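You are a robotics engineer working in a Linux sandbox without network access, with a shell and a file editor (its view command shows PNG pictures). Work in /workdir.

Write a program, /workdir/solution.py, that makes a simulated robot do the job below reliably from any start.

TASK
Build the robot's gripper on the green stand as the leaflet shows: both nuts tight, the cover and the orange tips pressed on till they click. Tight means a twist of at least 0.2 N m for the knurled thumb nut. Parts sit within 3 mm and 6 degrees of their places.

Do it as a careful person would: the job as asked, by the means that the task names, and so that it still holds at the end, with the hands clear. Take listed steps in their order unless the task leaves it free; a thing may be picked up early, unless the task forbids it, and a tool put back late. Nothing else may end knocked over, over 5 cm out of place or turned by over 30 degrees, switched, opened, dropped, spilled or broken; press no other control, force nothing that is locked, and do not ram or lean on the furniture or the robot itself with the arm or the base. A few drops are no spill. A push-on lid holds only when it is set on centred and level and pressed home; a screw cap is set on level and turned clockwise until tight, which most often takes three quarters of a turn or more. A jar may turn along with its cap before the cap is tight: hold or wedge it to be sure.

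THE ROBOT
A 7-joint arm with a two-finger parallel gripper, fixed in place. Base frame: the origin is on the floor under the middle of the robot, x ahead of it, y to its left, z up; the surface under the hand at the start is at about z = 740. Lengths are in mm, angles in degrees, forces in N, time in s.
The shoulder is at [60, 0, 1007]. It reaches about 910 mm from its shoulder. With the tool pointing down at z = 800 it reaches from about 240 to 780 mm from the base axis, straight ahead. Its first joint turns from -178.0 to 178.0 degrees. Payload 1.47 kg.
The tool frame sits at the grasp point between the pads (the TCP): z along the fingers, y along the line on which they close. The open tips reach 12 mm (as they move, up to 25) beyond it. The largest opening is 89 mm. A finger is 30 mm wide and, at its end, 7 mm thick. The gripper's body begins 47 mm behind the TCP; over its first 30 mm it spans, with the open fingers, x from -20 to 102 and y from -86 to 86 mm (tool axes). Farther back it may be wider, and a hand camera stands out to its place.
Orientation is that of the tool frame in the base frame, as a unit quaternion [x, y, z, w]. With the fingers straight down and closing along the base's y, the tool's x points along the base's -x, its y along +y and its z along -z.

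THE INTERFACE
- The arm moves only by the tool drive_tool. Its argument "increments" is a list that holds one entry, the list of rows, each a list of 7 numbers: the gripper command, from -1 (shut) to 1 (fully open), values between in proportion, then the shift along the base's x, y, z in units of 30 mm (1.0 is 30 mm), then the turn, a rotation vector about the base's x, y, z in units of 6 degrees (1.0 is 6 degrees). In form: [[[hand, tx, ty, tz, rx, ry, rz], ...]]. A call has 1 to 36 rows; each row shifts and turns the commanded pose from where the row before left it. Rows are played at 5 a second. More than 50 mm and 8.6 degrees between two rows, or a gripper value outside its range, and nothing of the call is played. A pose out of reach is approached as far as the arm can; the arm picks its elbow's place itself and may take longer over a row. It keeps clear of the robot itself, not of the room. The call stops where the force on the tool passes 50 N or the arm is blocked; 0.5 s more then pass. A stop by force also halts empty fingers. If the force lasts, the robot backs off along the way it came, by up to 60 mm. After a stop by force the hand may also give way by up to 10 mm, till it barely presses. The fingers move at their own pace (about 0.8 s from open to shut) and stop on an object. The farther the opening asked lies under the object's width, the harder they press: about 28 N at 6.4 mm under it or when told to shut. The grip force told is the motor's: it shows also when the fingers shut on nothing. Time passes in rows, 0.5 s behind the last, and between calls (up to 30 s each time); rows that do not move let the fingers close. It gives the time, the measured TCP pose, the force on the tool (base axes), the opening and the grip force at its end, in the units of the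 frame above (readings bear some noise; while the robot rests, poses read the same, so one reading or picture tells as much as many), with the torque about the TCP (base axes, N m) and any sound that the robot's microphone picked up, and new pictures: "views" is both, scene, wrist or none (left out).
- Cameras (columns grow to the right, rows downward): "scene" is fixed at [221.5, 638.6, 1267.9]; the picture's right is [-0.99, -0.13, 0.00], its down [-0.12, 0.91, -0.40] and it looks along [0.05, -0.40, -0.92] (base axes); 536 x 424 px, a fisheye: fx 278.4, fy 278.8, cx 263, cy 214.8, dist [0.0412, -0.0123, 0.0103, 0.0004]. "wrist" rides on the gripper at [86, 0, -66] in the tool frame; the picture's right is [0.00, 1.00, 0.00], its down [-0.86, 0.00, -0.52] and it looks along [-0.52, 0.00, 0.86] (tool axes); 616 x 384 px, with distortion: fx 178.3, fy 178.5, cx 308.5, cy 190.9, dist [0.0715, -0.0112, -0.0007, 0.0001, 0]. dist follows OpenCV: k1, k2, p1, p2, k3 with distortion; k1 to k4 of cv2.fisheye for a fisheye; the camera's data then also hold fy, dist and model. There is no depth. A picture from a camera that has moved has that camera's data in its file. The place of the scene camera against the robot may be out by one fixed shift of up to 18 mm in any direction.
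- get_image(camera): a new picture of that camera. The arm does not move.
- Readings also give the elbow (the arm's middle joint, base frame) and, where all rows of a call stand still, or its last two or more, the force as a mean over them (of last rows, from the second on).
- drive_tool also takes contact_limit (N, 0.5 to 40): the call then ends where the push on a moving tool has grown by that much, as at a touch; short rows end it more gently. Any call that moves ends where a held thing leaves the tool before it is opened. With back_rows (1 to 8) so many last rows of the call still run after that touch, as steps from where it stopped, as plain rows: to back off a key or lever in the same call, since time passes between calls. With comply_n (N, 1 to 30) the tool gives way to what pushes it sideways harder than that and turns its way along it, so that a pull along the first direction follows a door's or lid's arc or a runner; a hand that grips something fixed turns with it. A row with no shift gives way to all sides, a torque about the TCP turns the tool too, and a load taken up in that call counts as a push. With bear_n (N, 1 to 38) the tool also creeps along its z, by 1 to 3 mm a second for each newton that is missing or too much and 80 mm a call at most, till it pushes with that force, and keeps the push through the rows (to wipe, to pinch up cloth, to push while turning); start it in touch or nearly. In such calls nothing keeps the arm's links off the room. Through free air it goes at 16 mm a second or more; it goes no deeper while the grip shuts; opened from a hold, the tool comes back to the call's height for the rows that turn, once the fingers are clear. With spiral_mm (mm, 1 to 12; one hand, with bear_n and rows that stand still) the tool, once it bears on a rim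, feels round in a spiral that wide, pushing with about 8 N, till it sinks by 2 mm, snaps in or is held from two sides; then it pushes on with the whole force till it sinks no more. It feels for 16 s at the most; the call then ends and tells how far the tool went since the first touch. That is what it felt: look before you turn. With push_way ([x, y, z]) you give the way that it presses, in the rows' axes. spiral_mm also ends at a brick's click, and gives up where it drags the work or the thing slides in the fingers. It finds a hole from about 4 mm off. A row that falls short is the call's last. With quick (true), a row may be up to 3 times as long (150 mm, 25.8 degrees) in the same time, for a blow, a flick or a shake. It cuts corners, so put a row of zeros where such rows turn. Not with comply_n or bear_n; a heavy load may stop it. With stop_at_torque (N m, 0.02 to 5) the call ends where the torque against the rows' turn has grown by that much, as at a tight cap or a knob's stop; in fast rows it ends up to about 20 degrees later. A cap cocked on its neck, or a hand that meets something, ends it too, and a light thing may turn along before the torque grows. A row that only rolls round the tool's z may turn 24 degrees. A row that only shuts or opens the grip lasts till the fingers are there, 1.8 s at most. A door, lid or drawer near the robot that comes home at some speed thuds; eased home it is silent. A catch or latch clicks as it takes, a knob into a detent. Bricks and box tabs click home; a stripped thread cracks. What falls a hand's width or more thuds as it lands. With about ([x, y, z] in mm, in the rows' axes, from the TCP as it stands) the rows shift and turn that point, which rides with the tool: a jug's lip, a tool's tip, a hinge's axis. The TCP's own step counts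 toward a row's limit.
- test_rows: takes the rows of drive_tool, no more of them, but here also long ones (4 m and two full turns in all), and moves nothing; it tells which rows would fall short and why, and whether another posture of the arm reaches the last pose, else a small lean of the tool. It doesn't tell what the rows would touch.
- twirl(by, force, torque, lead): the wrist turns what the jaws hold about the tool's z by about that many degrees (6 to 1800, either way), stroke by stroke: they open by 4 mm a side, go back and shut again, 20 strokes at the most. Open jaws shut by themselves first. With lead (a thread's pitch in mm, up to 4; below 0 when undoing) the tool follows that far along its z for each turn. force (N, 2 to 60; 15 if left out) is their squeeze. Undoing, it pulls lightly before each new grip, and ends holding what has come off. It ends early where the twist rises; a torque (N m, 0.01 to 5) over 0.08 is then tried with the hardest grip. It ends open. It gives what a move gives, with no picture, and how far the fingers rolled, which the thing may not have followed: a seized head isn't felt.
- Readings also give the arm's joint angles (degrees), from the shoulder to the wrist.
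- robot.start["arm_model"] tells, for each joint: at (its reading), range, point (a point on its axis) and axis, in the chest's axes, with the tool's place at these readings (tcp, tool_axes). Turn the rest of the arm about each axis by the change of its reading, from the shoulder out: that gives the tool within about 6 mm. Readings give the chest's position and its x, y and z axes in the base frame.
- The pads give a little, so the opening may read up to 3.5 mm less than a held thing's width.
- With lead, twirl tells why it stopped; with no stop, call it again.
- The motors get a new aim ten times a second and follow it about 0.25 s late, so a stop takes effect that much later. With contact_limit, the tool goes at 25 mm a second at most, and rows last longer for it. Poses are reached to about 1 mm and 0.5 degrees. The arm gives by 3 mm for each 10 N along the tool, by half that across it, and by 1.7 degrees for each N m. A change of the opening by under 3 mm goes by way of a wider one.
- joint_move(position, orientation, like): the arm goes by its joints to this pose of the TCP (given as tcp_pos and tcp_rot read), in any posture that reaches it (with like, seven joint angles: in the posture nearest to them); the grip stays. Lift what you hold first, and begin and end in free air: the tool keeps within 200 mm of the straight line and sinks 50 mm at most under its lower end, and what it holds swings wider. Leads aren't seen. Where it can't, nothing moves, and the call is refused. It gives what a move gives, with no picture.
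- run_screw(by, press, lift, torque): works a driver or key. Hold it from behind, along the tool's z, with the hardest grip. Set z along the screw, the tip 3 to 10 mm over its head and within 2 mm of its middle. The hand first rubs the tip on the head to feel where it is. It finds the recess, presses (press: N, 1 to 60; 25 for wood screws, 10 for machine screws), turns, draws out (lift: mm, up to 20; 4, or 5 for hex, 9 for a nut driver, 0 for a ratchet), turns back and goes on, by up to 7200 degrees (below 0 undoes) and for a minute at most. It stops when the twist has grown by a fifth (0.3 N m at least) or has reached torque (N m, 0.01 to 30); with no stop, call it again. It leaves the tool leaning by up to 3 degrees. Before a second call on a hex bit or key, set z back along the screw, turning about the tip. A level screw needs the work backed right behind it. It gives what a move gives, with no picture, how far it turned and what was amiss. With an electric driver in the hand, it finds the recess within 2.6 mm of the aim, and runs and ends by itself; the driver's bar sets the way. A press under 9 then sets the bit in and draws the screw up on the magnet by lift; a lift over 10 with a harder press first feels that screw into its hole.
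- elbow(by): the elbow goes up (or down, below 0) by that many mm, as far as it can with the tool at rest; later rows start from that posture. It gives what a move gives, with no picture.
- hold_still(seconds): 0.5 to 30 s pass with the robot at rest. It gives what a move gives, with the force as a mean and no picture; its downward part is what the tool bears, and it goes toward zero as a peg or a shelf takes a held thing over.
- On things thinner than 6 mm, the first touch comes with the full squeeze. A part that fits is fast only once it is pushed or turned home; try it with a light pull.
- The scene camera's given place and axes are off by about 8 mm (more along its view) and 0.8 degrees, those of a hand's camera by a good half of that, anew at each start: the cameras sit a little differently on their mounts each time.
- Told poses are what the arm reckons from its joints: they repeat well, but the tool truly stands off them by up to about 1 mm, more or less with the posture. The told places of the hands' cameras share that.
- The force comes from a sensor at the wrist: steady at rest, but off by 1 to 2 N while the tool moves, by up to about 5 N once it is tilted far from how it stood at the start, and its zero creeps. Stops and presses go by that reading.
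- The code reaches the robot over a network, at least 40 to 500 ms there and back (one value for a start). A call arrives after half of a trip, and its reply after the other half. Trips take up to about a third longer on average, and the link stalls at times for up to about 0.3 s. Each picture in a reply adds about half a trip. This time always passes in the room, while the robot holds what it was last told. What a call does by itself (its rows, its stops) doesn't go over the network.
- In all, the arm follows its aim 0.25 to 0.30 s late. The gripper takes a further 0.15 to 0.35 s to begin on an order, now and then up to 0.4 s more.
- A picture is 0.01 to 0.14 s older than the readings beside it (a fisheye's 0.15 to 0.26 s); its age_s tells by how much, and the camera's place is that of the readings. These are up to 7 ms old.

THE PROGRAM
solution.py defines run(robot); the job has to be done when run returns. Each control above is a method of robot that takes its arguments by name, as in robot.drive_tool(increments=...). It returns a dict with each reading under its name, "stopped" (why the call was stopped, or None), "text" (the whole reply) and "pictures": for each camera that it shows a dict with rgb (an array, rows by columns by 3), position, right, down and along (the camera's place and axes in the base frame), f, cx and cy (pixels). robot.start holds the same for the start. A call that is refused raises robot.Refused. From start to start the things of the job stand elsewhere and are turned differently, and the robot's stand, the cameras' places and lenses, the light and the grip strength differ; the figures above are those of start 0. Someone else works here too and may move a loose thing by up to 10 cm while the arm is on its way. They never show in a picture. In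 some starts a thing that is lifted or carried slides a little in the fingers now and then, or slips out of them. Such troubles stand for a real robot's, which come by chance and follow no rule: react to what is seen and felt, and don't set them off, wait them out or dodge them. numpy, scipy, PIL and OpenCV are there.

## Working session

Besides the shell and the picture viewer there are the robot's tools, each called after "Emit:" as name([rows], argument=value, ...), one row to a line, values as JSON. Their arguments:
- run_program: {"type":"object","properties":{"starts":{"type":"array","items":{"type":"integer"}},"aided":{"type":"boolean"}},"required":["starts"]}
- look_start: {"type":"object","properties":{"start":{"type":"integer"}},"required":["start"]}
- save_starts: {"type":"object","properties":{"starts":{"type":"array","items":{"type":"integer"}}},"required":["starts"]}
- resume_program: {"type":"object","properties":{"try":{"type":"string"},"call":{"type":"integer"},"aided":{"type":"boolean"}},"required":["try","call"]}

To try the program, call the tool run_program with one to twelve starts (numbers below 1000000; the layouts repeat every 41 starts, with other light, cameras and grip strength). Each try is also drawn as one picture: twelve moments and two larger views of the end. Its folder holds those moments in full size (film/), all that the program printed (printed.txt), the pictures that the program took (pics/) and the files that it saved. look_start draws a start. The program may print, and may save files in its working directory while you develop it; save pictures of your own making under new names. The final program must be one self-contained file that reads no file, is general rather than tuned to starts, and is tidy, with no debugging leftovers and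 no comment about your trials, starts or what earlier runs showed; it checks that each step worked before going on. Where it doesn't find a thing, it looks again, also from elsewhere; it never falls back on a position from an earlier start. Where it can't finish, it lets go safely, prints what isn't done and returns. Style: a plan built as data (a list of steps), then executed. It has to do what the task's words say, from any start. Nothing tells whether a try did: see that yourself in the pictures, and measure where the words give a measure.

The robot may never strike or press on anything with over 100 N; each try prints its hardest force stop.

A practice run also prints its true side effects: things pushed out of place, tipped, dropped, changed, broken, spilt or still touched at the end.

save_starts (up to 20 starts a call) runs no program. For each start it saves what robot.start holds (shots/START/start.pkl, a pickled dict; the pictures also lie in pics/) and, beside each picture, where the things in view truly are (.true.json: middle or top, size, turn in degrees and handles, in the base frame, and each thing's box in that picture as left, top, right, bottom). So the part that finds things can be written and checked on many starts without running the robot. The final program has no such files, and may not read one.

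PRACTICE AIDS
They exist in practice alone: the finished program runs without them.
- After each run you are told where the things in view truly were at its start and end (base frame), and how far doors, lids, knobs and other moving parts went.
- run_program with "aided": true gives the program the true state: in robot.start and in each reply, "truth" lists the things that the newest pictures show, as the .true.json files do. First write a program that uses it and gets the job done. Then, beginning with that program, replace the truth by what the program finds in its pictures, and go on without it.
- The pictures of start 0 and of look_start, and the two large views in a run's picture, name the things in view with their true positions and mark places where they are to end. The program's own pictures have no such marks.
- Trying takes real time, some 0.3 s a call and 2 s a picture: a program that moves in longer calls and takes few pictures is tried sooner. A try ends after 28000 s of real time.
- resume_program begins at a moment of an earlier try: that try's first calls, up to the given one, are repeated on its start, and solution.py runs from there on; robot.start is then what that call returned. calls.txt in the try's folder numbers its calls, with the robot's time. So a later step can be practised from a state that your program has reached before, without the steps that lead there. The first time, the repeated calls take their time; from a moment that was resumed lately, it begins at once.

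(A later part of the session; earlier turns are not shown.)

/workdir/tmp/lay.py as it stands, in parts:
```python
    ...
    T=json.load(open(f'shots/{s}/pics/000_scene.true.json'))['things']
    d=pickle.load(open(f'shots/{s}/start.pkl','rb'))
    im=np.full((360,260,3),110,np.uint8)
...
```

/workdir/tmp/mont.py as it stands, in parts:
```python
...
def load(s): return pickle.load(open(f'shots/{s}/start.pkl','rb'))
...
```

View /workdir/tmp/lay.png

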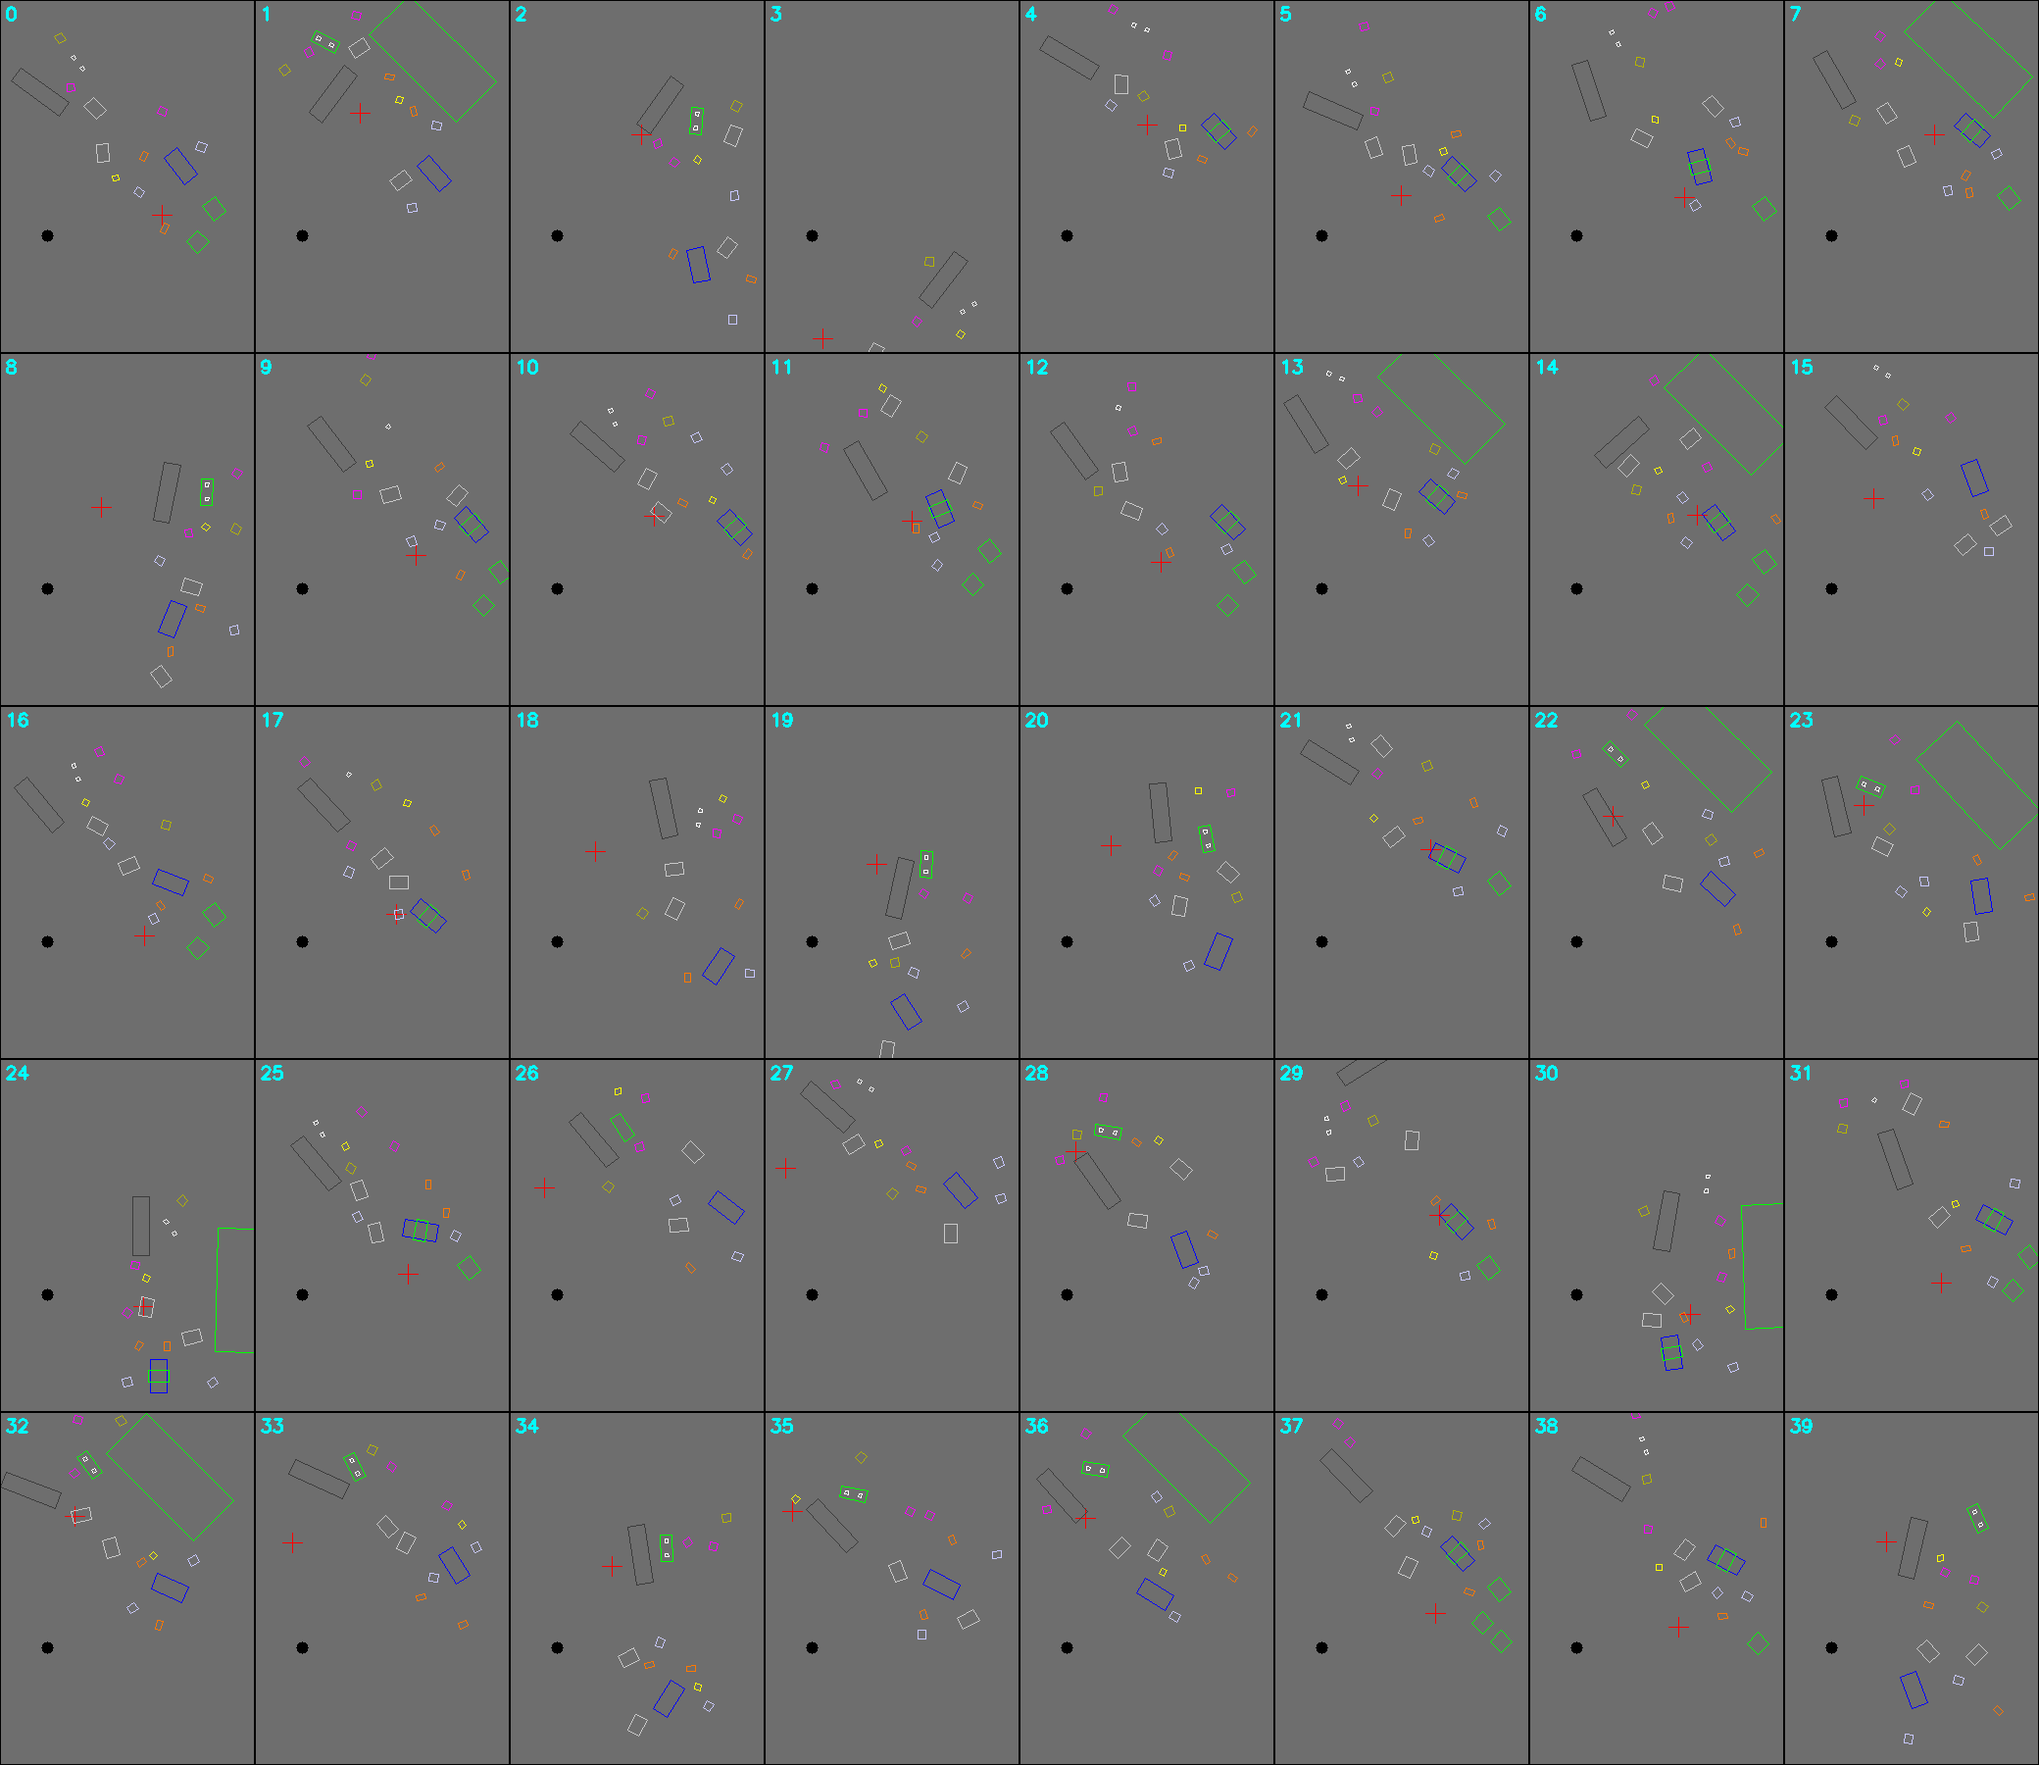

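```bash
cd /workdir; cat > tmp/base.py <<'E'
import numpy as np, cv2, pickle, os, sys, time
from scipy.spatial.transform import Rotation as Rot
def down(yaw):
    return Rot.from_euler('z',yaw,degrees=True)*Rot.from_quat([0,1,0,0])
class Arm:
    def __init__(s,robot):
        s.r=robot; s.last=robot.start; s.g=1.0; s.n=0
    @property
    def p(s): return np.array(s.last['tcp_pos'],float)
    @property
    def R(s): return Rot.from_quat(s.last['tcp_rot'])
    def go(s,p=None,R=None,g=None,step=40,rs=8,views=None,**k):
        if g is not None: s.g=g
        p=s.p if p is None else np.array(p,float); R=s.R if R is None else R
        d=p-s.p; w=np.degrees((R*s.R.inv()).as_rotvec())
        n=max(1,int(np.ceil(max(np.linalg.norm(d)/step,np.linalg.norm(w)/rs))))
        rows=[[s.g,*(d/n/30),*(w/n/6)] for _ in range(n)]
        while rows:
            kw=dict(k)
            if views and len(rows)<=36: kw['views']=views
            s.last=s.r.drive_tool(increments=[[list(map(float,r)) for r in rows[:36]]],**kw); rows=rows[36:]
            if s.last['stopped']: print('STOP',s.last['stopped']); break
        return s.last
    def snap(s,name=None,cam='wrist'):
        r=s.r.get_image(camera=cam)
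        d=dict(r['pictures'][cam]); d['tcp_pos']=s.last['tcp_pos']; d['tcp_rot']=s.last['tcp_rot']; d['truth']=r.get('truth'); d['grip']=s.last['grip_width']
        pickle.dump(d,open(f'{name or s.n}.pkl','wb')); s.n+=1
        return r
E
cat tmp/base.py > solution.py; cat >> solution.py <<'E'
def run(robot):
    print(os.getcwd(), os.listdir('.'), sys.version)
    print(os.path.exists('/workdir/tmp/base.py'))
    a=Arm(robot)
    print(robot.start['truth'] if 'truth' in robot.start else None)
    u=np.array([1,1,0])/2**.5; v=np.array([-1,1,0])/2**.5; z=np.array([0,0,1.])
    C=np.array([505,602,873.]); up=(193*u+265*z)/328; n=(-265*u+193*z)/328
    r=a.go([259,380,1100],down(45)); print(r['text']); 
    r=a.snap(); print(r['text'], r.keys())
    R=Rot.from_rotvec(-v*np.radians(10))*down(45)
    for (i,j,dist) in [(0,60,230),(120,110,170),(0,110,170),(-120,110,170),(-120,30,170),(0,30,170),(120,30,170),(120,-40,170),(0,-40,170),(-120,-40,170)]:
        cam=C+v*i+up*j+n*dist
        p=cam-R.apply([86,0,-66])
        r=a.go(p,R); print(p,r['tcp_pos'],r['joint angles'])
        a.snap()
E
```

```text
(no output)
```

Emit:
run_program(starts=[1], aided=true)

```text
start 1: the program ran to its end; ended at 21 s after 22 calls; force stops 0; side effects: none; picture: runs/004_start1/film.png
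truly, at the start (base frame, mm): brass centring ring middle [1.0, 561.0, 754.0], turned -55.0 degrees; steel dowel pin middle [118.0, 669.0, 762.0], turned 63.0 degrees; steel dowel pin middle [161.0, 647.0, 762.0], turned 63.0 degrees; black gripper housing middle [166.0, 480.0, 764.0], turned -127.0 degrees; brass pinion middle [391.0, 460.0, 747.0], turned 164.0 degrees; toothed steel jaw middle [255.0, 637.0, 762.0], turned 32.0 degrees; aluminium gripper finger middle [519.0, 372.0, 771.0], turned -97.0 degrees; toothed steel jaw middle [397.0, 186.0, 762.0], turned -143.0 degrees; aluminium gripper finger middle [435.0, 94.0, 771.0], turned 95.0 degrees; blue gripper cover middle [510.0, 210.0, 756.0], turned -48.0 degrees; knurled thumb nut middle [245.0, 746.0, 758.0], turned -18.0 degrees; orange grip tip middle [358.0, 538.0, 751.0], turned 85.0 degrees; knurled thumb nut middle [84.0, 623.0, 758.0], turned 115.0 degrees; orange grip tip middle [440.0, 422.0, 751.0], turned -169.0 degrees; gripper leaflet middle [505.0, 602.0, 873.0], turned -45.0 degrees; dowel block middle [140.0, 658.0, 748.0], turned -27.0 degrees
truly, at the end (base frame, mm): brass centring ring middle [1.0, 561.0, 754.0], turned -55.0 degrees; black gripper housing middle [166.0, 480.0, 764.0], turned -127.0 degrees; brass pinion middle [391.0, 460.0, 747.0], turned 164.0 degrees; toothed steel jaw middle [255.0, 637.0, 762.0], turned 32.0 degrees; aluminium gripper finger middle [519.0, 372.0, 771.0], turned -97.0 degrees; toothed steel jaw middle [397.0, 186.0, 762.0], turned -143.0 degrees; aluminium gripper finger middle [435.0, 94.0, 771.0], turned 95.0 degrees; blue gripper cover middle [510.0, 210.0, 756.0], turned -48.0 degrees; knurled thumb nut middle [245.0, 746.0, 758.0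], turned -18.0 degrees; orange grip tip middle [358.0, 538.0, 751.0], turned 85.0 degrees; knurled thumb nut middle [84.0, 623.0, 758.0], turned 115.0 degrees; orange grip tip middle [440.0, 422.0, 751.0], turned -169.0 degrees; gripper leaflet middle [505.0, 602.0, 873.0], turned -45.0 degrees; cover rest middle [510.0, 210.0, 746.0], turned -48.0 degrees; bare collet chuck middle [629.0, 90.0, 789.0], turned -52.0 degrees; bare collet chuck middle [735.0, 126.0, 789.0], turned -36.0 degrees
ilt': 0, 'foot_top_z': [752.0, 760.0]}, {'name': 'knurled thumb nut', 'centre': [245.0, 746.0, 758.0], 'size': [26.0, 25.0, 36.0], 'yaw': -18.0, 'tilt': 0, 'foot_top_z': [740.0, 776.0]}, {'name': 'orange grip tip', 'centre': [358.0, 538.0, 751.0], 'size': [18.0, 30.0, 22.0], 'yaw': 85.0, 'tilt': 0, 'foot_top_z': [740.0, 762.0]}, {'name': 'knurled thumb nut', 'centre': [84.0, 623.0, 758.0], 'size': [26.0, 25.0, 36.0], 'yaw': 115.0, 'tilt': 0, 'foot_top_z': [740.0, 776.0]}, {'name': 'orange grip tip', 'centre': [440.0, 422.0, 751.0], 'size': [18.0, 30.0, 22.0], 'yaw': -169.0, 'tilt': 0, 'foot_top_z': [740.0, 762.0]}, {'name': 'gripper leaflet', 'centre': [505.0, 602.0, 873.0], 'size': [420.0, 193.0, 265.0], 'yaw': -45.0, 'tilt': 0, 'foot_top_z': [740.0, 1005.0]}, {'name': 'dowel block', 'centre': [140.0, 658.0, 748.0], 'size': [90.0, 40.0, 17.0], 'yaw': -27.0, 'tilt': 0, 'foot_top_z': [740.0, 757.0]}]
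time: 1.8
tcp_pos: [259.2, 380.1, 1099.9]
tcp_rot: [-0.383, 0.924, 0.001, -0.003]
wrist_force: [0.5, 0.4, -0.3]
ft_torque: [-0.06, 0.08, 0.01]
grip_width: 88.7
finger_force: 0.0
joint angles: [63.9, -9.1, -1.5, 104.9, 0.0, 84.4, -162.7]
elbow: [63.9, 3.8, 1304.9]
joints allow a turn about the tool's z of: [340.0, -10.0]
chest position: [-0.0, 0.0, 1006.9]
chest axes: [[1.0, 0.0, 0.0], [0.0, 1.0, 0.0], [0.0, 0.0, 1.0]]
taken dict_keys(['stopped', 'text', 'taken', 'truth', 'pictures'])
[ 466.55881428  563.55881428 1006.74740719] [465.8, 563.4, 1007.7] [57.9, 40.0, -5.5, 56.4, 1.7, 73.8, -171.4]
[ 436.78703182  703.4926593  1011.8388706 ] [456.3, 605.9, 1007.6] [58.4, 60.1, -3.9, 21.0, 1.1, 89.0, -168.1]
[ 521.63984556  618.63984556 1011.8388706 ] [457.7, 605.6, 1008.0] [58.3, 59.9, -3.9, 21.3, 1.1, 88.7, -168.2]
[ 606.4926593   533.78703182 1011.8388706 ] [466.7, 598.6, 1006.9] [57.3, 55.6, -2.7, 29.3, 0.1, 85.0, -168.9]
[573.20690107 500.50127358 947.20472426] [572.5, 502.0, 947.6] [35.5, 47.2, 17.0, 55.5, -13.5, 68.7, -174.9]
[488.35408732 585.35408732 947.20472426] [489.5, 583.9, 947.9] [46.4, 51.1, 17.1, 48.5, -15.8, 72.5, -165.2]
[403.50127358 670.20690107 947.20472426] [422.6, 647.1, 945.5] [59.1, 66.8, 14.7, 19.6, -16.5, 84.8, -161.1]
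[374.37623512 641.08186261 890.64984621] [375.0, 641.5, 891.3] [54.1, 48.6, 18.6, 62.5, -19.8, 62.0, -151.7]
[459.22904887 556.22904887 890.64984621] [458.1, 556.6, 890.9] [41.2, 40.7, 19.8, 76.5, -17.9, 55.7, -160.5]
[544.08186261 471.37623512 890.64984621] [544.3, 471.4, 890.7] [29.4, 38.8, 20.5, 80.0, -15.8, 53.8, -172.0]
```

```bash
cd /workdir; ls -R runs/004_start1 | head -70; head -c 600 runs/004_start1/printed.txt; echo; cat runs/004_start1/calls.txt | cut -c1-200
```

```text
runs/004_start1:
0.pkl
1.pkl
10.pkl
2.pkl
3.pkl
4.pkl
5.pkl
6.pkl
7.pkl
8.pkl
9.pkl
calls.txt
film
film.png
pics
printed.txt
solution.py

runs/004_start1/film:
00_0s.png
01_0s.png
02_5s.png
03_5s.png
04_5s.png
05_11s.png
06_11s.png
07_17s.png
08_17s.png
09_17s.png
10_21s.png
11_21s.png

runs/004_start1/pics:
000_scene.json
000_scene.png
000_wrist.json
000_wrist.png
002_wrist.json
002_wrist.png
004_wrist.json
004_wrist.png
007_wrist.json
007_wrist.png
009_wrist.json
009_wrist.png
011_wrist.json
011_wrist.png
014_wrist.json
014_wrist.png
016_wrist.json
016_wrist.png
018_wrist.json
018_wrist.png
021_wrist.json
021_wrist.png
023_wrist.json
023_wrist.png
025_wrist.json
025_wrist.png
/workdir/runs/004_start1 ['.link', 'solution.py', 'printed.txt', 'pics'] 3.13.15 (main, Aug  5 2026, 12:25:43) [GCC 15.3.0]
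True
[{'name': 'brass centring ring', 'centre': [1.0, 561.0, 754.0], 'size': [28.0, 28.0, 28.0], 'yaw': -55.0, 'tilt': 0, 'foot_top_z': [740.0, 768.0]}, {'name': 'steel dowel pin', 'centre': [118.0, 669.0, 762.0], 'size': [12.0, 12.0, 34.0], 'yaw': 63.0, 'tilt': 0, 'foot_top_z': [745.0, 779.0]}, {'name': 'steel dowel pin', 'centre': [161.0, 647.0, 762.0], 'size': [12.0, 12.0, 34.0], 'yaw': 63.0, 'tilt': 0, 'foot_top_z': [745.0, 779.0]}, {'name': 'black gripper housing', '
1 1.8 s drive_tool
2 1.9 s get_image
3 5.0 s drive_tool
4 5.1 s get_image
5 7.1 s drive_tool
6 7.2 s get_image
7 8.0 s drive_tool
8 8.1 s get_image
9 9.0 s drive_tool
10 9.1 s get_image
11 11.3 s drive_tool
12 11.4 s get_image
13 12.7 s drive_tool
14 12.8 s get_image
15 15.1 s drive_tool
16 15.1 s get_image
17 17.2 s drive_tool
18 17.3 s get_image
19 19.4 s drive_tool
20 19.5 s get_image
21 21.1 s drive_tool
22 21.2 s get_image
```

View /workdir/runs/004_start1/film.png

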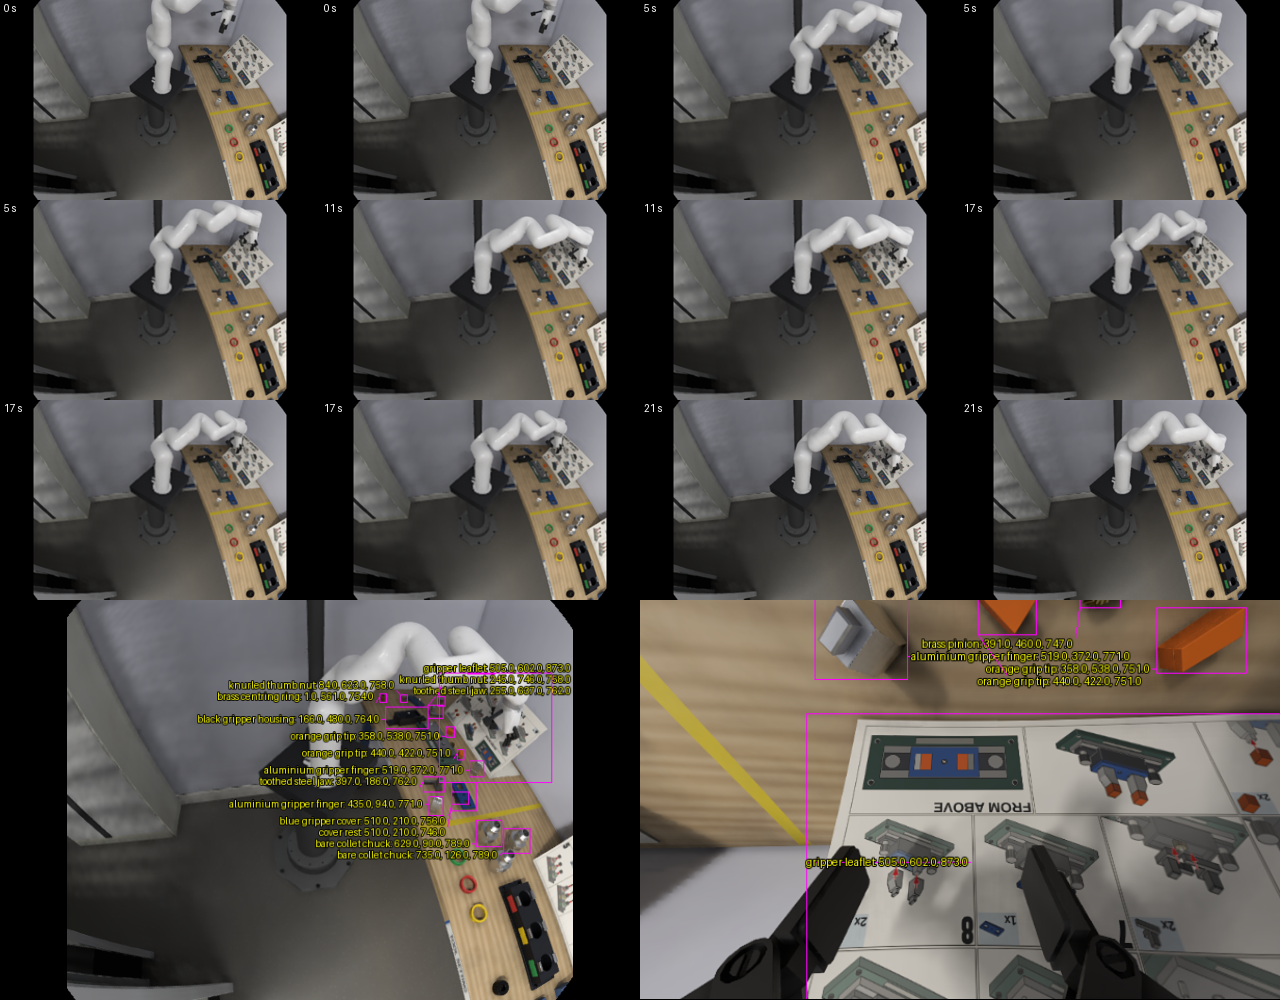

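```bash
cd /workdir; cat > tmp/cam.py <<'E'
import numpy as np, cv2, pickle
def proj(c,P):
    d=np.asarray(P,float)-c['position']
    x=d@c['right'];y=d@c['down'];z=d@c['along']
    z=np.where(z<1e-3,np.nan,z)
    a=x/z;b=y/z;r2=a*a+b*b
    k1,k2,p1,p2,k3=c['dist']
    r2=np.where(r2>5.0,np.nan,r2)
    s=1+k1*r2+k2*r2*r2+k3*r2**3
    return np.stack([c['f']*(a*s+2*p1*a*b+p2*(r2+2*a*a))+c['cx'],c['fy']*(b*s+p1*(r2+2*b*b)+2*p2*a*b)+c['cy']],-1)
def rect(c,O,ex,ey,w,h,s,interp=cv2.INTER_CUBIC):
    X,Y=np.meshgrid((np.arange(int(w*s))/s-w/2),(np.arange(int(h*s))/s-h/2))
    uv=np.nan_to_num(proj(c,np.asarray(O)+X[...,None]*ex+Y[...,None]*ey),nan=-10).astype(np.float32)
    return cv2.remap(c['rgb'],uv[...,0],uv[...,1],interp)
E
cat > tmp/leaf.py <<'E'
import sys; sys.path.insert(0,'tmp')
from cam import *
u=np.array([1,1,0])/2**.5; v=np.array([-1,1,0])/2**.5; z=np.array([0,0,1.])
C=np.array([505,602,873.]); up=(193*u+265*z)/328
ims=[]
for i in [1,2,5,6,7,8,9,10]:
    c=pickle.load(open(f'runs/004_start1/{i}.pkl','rb'))
    im=rect(c,C,-v,-up,440,340,2)
    cv2.putText(im,str(i),(5,20),0,0.7,(255,255,0),2)
    ims.append(im)
cv2.imwrite('tmp/leafA.png',np.vstack([np.hstack(ims[0:2]),np.hstack(ims[2:4])])[:,:,::-1])
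cv2.imwrite('tmp/leafB.png',np.vstack([np.hstack(ims[4:6]),np.hstack(ims[6:8])])[:,:,::-1])
E
python3 tmp/leaf.py
```

```text
(no output)
```

View /workdir/tmp/leafA.png

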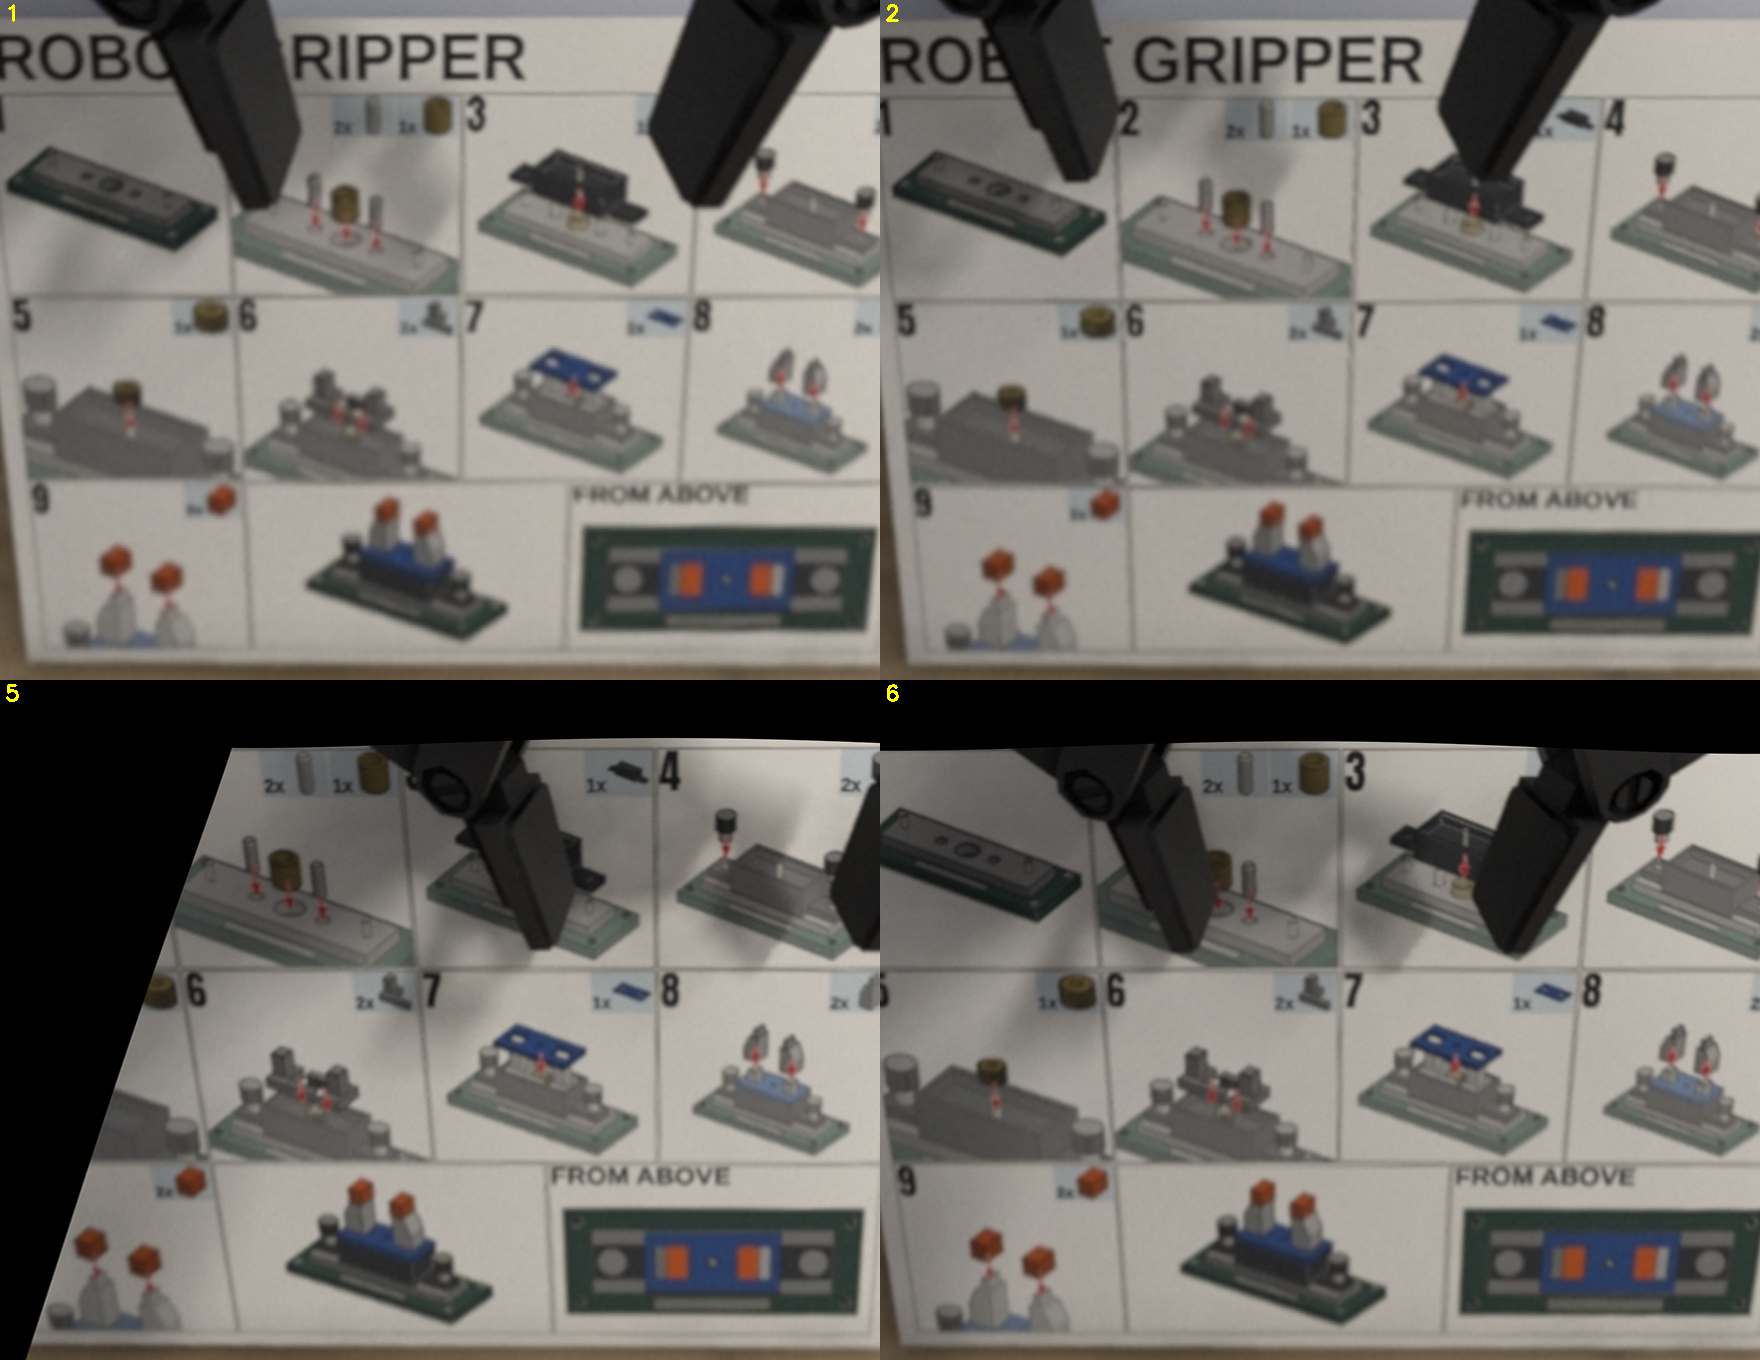

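View /workdir/tmp/leafB.png

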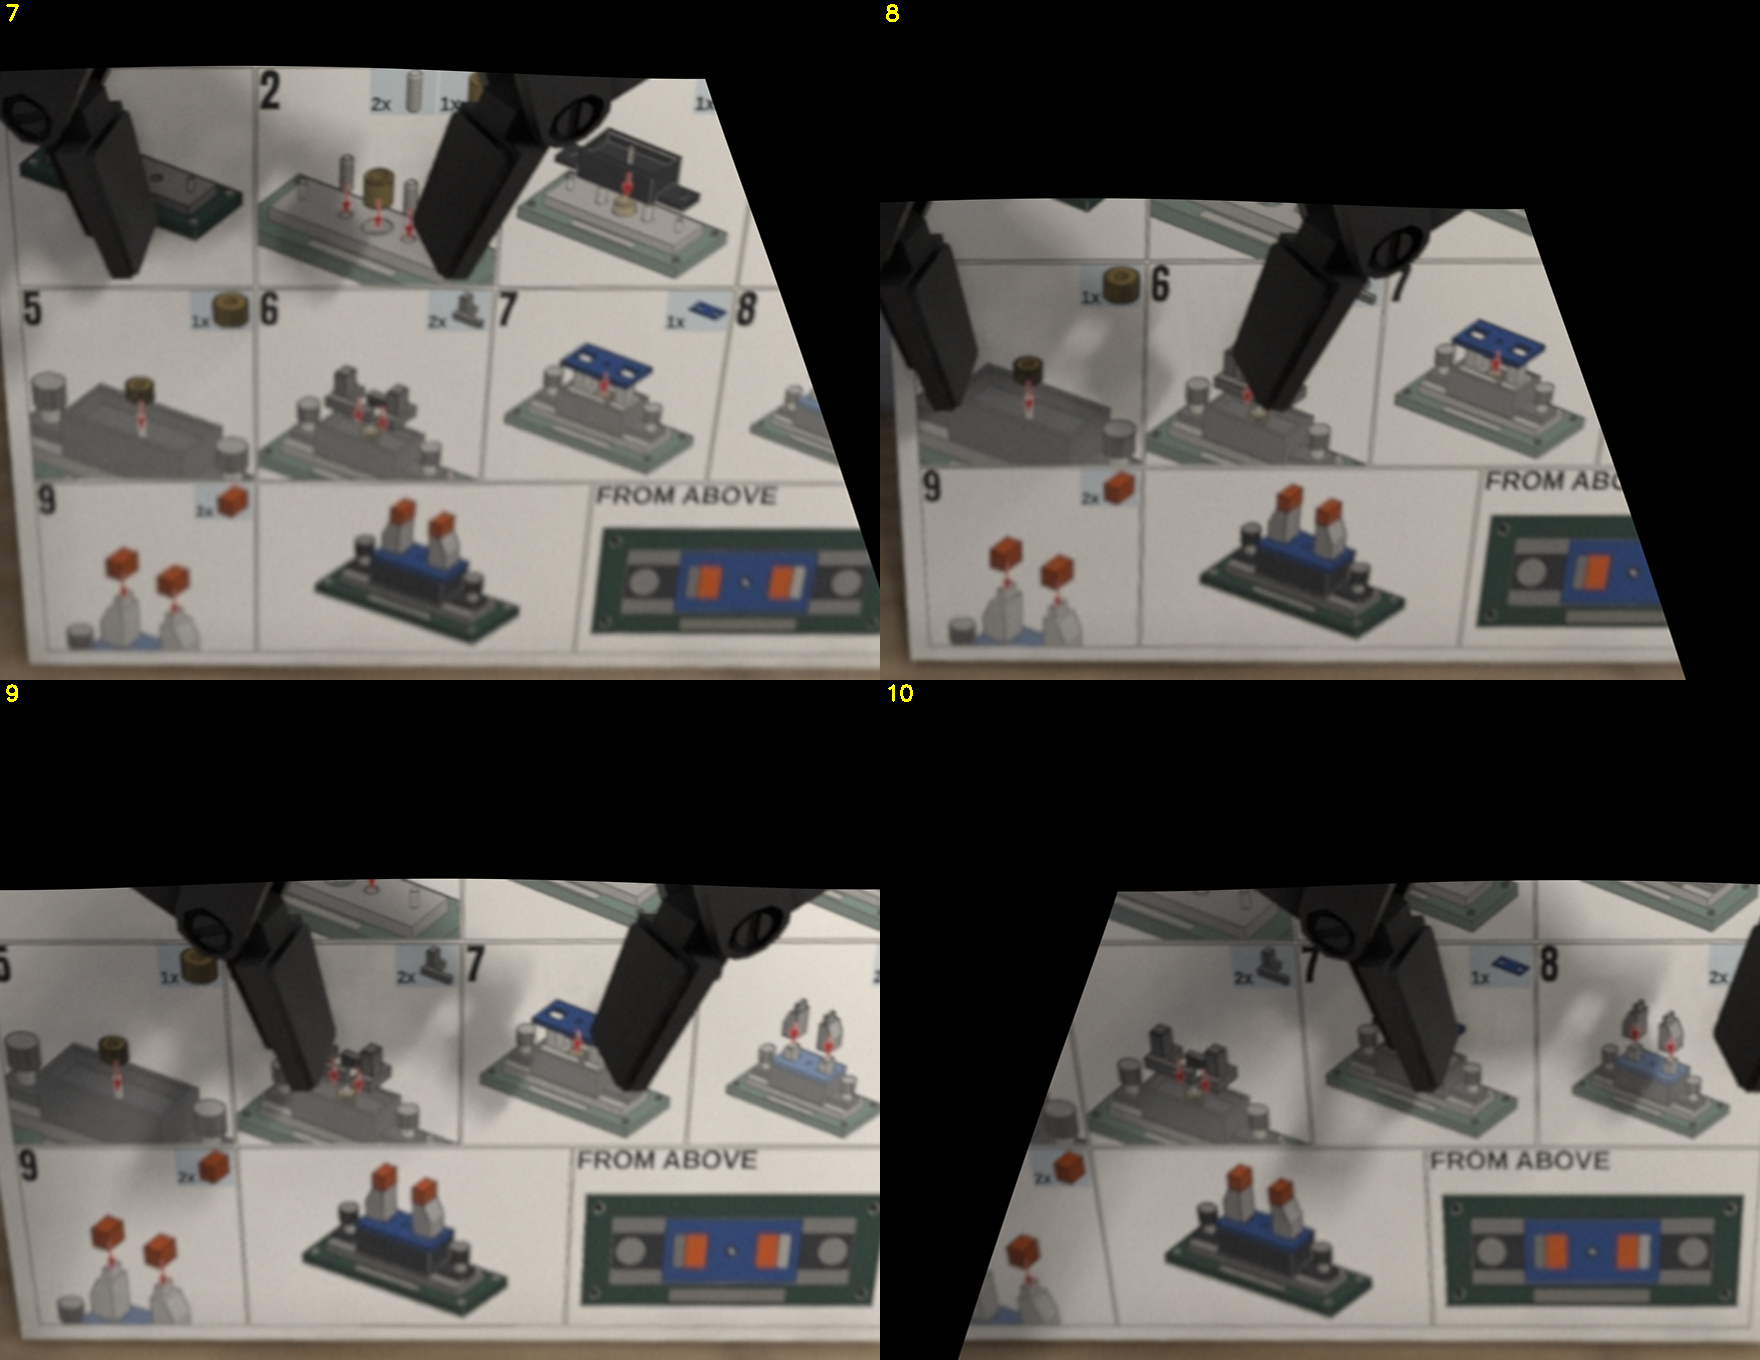

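```bash
cd /workdir; cat > tmp/fing.py <<'E'
import sys; sys.path.insert(0,'tmp')
from cam import *
from scipy.spatial.transform import Rotation as Rot
ims=[]
for s in range(40):
    d=pickle.load(open(f'shots/{s}/start.pkl','rb')); c=d['pictures']['wrist']
    R=Rot.from_quat(d['tcp_rot']); p=np.array(d['tcp_pos'])
    g=cv2.cvtColor(c['rgb'],cv2.COLOR_RGB2GRAY).astype(np.float32)
    gm=np.hypot(cv2.Sobel(g,-1,1,0),cv2.Sobel(g,-1,0,1))
    g2=cv2.GaussianBlur(g,(0,0),1.5); gm2=np.hypot(cv2.Sobel(g2,-1,1,0),cv2.Sobel(g2,-1,0,1))
    m=gm2>np.percentile(gm2,98)
    noise=np.median(np.abs(cv2.Laplacian(g,-1)))
    print(s,'sharp %.2f noise %.1f mean %.0f'%(np.median(gm[m]/gm2[m]),noise,g.mean()),np.round(R.inv().apply(c['position']-p),1),np.round(R.inv().apply(c['along']),3),c['f'],c['cx'])
    if s<16:
        im=cv2.resize(c['rgb'][190:384,130:490],None,fx=1.3,fy=1.3)
        im=(255*(im/255.)**0.6).astype(np.uint8)
        for y in (-44.4,44.4):
            for x in (-15,15):
                uv=(proj(c,p+R.apply([x,y,12]))-[130,190])*1.3
                cv2.drawMarker(im,tuple(int(q) for q in uv),(255,0,0),cv2.MARKER_CROSS,8)
        cv2.putText(im,str(s),(5,20),0,0.7,(255,255,0),2)
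        ims.append(im)
cv2.imwrite('tmp/fing.png',np.vstack([np.hstack(ims[i:i+4]) for i in range(0,16,4)])[:,:,::-1])
E
python3 tmp/fing.py
```

```text
0 sharp 1.51 noise 5.0 mean 81 [ 87.   -0.2 -66.6] [-0.518 -0.     0.855] 178.3 308.5
1 sharp 1.42 noise 3.0 mean 116 [ 86.9   0.5 -66.5] [-0.517  0.002  0.856] 178.3 308.5
2 sharp 1.62 noise 4.0 mean 100 [ 85.7   0.  -66.4] [-0.517 -0.     0.856] 178.3 308.5
3 sharp 1.72 noise 4.0 mean 99 [ 86.4  -0.7 -66.3] [-0.518  0.001  0.855] 178.3 308.5
4 sharp 1.67 noise 4.0 mean 104 [ 86.1   0.  -66.6] [-0.518 -0.001  0.856] 178.3 308.5
5 sharp 1.86 noise 5.0 mean 102 [ 86.5   0.7 -66.5] [-0.518 -0.     0.856] 178.3 308.5
6 sharp 1.64 noise 3.0 mean 88 [ 86.4  -0.7 -66.7] [-0.517  0.     0.856] 178.3 308.5
7 sharp 1.56 noise 5.0 mean 89 [ 87.1  -0.5 -66.1] [-0.518  0.     0.856] 178.3 308.5
8 sharp 1.63 noise 2.0 mean 82 [ 86.1  -0.5 -66.5] [-0.517 -0.002  0.856] 178.3 308.5
9 sharp 1.75 noise 3.0 mean 94 [ 86.6  -0.3 -66.7] [-0.518  0.002  0.856] 178.3 308.5
10 sharp 1.83 noise 2.0 mean 87 [ 86.2  -0.5 -66.8] [-0.515  0.001  0.857] 178.3 308.5
11 sharp 1.60 noise 3.0 mean 71 [ 87.   -0.1 -66.5] [-0.518  0.001  0.856] 178.3 308.5
12 sharp 1.53 noise 5.0 mean 92 [ 86.4   0.4 -66.6] [-0.516 -0.     0.857] 178.3 308.5
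13 sharp 1.65 noise 3.0 mean 112 [ 86.4   0.3 -66.4] [-0.518 -0.     0.855] 178.3 308.5
14 sharp 1.46 noise 3.0 mean 90 [ 85.9  -0.1 -66.9] [-0.517  0.     0.856] 178.3 308.5
15 sharp 1.77 noise 2.0 mean 108 [ 86.9   0.4 -66.5] [-0.517 -0.     0.856] 178.3 308.5
16 sharp 1.63 noise 2.0 mean 113 [ 86.7  -0.6 -66.6] [-0.516  0.     0.856] 178.3 308.5
17 sharp 1.68 noise 6.0 mean 99 [ 85.9   0.4 -66.6] [-0.518  0.     0.855] 178.3 308.5
18 sharp 1.91 noise 3.0 mean 102 [ 86.   -0.5 -66.8] [-0.516  0.     0.856] 178.3 308.5
19 sharp 1.56 noise 4.0 mean 102 [ 85.9   0.3 -66.5] [-0.517 -0.001  0.856] 178.3 308.5
20 sharp 1.73 noise 4.0 mean 97 [ 86.9   0.2 -66.7] [-0.519 -0.     0.855] 178.3 308.5
21 sharp 1.64 noise 2.0 mean 101 [ 86.9   0.3 -66.6] [-0.516 -0.002  0.857] 178.3 308.5
22 sharp 1.81 noise 3.0 mean 93 [ 85.7   0.  -66.5] [-0.518 -0.001  0.855] 178.3 308.5
23 sharp 1.75 noise 4.0 mean 73 [ 86.8   0.2 -66.9] [-0.517 -0.001  0.856] 178.3 308.5
24 sharp 1.90 noise 3.0 mean 98 [ 87.    0.  -66.6] [-0.516 -0.     0.856] 178.3 308.5
25 sharp 1.51 noise 3.0 mean 104 [ 86.3  -0.7 -66.6] [-0.519  0.001  0.855] 178.3 308.5
26 sharp 1.55 noise 4.0 mean 93 [ 86.1   0.3 -66.2] [-0.518  0.001  0.855] 178.3 308.5
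27 sharp 1.79 noise 5.0 mean 89 [ 86.    0.7 -66.6] [-0.518 -0.002  0.856] 178.3 308.5
28 sharp 1.81 noise 4.0 mean 108 [ 85.9  -0.4 -66.6] [-0.518  0.     0.855] 178.3 308.5
29 sharp 1.78 noise 3.0 mean 96 [ 86.8  -0.1 -66.6] [-0.516  0.     0.857] 178.3 308.5
30 sharp 1.82 noise 3.0 mean 90 [ 86.9   0.1 -66.6] [-0.517  0.001  0.856] 178.3 308.5
31 sharp 1.65 noise 3.0 mean 78 [ 86.7   0.1 -66.7] [-0.517 -0.     0.856] 178.3 308.5
32 sharp 1.71 noise 2.0 mean 93 [ 86.   -0.1 -66.5] [-0.518  0.001  0.855] 178.3 308.5
33 sharp 1.78 noise 4.0 mean 71 [ 86.2   0.1 -66.6] [-0.518  0.002  0.855] 178.3 308.5
34 sharp 1.65 noise 3.0 mean 88 [ 85.8  -0.2 -66.7] [-0.517 -0.     0.856] 178.3 308.5
35 sharp 1.60 noise 2.0 mean 86 [ 86.2  -0.5 -66.6] [-0.517  0.     0.856] 178.3 308.5
36 sharp 1.51 noise 4.0 mean 106 [ 87.    0.1 -66.5] [-0.516 -0.001  0.856] 178.3 308.5
37 sharp 1.59 noise 4.0 mean 88 [ 86.4  -0.4 -66.4] [-0.516 -0.     0.856] 178.3 308.5
38 sharp 1.83 noise 4.0 mean 89 [ 86.   -0.2 -66.7] [-0.518  0.     0.855] 178.3 308.5
39 sharp 1.64 noise 3.0 mean 75 [ 85.7  -0.5 -65. ] [-0.517  0.     0.856] 178.3 308.5
```

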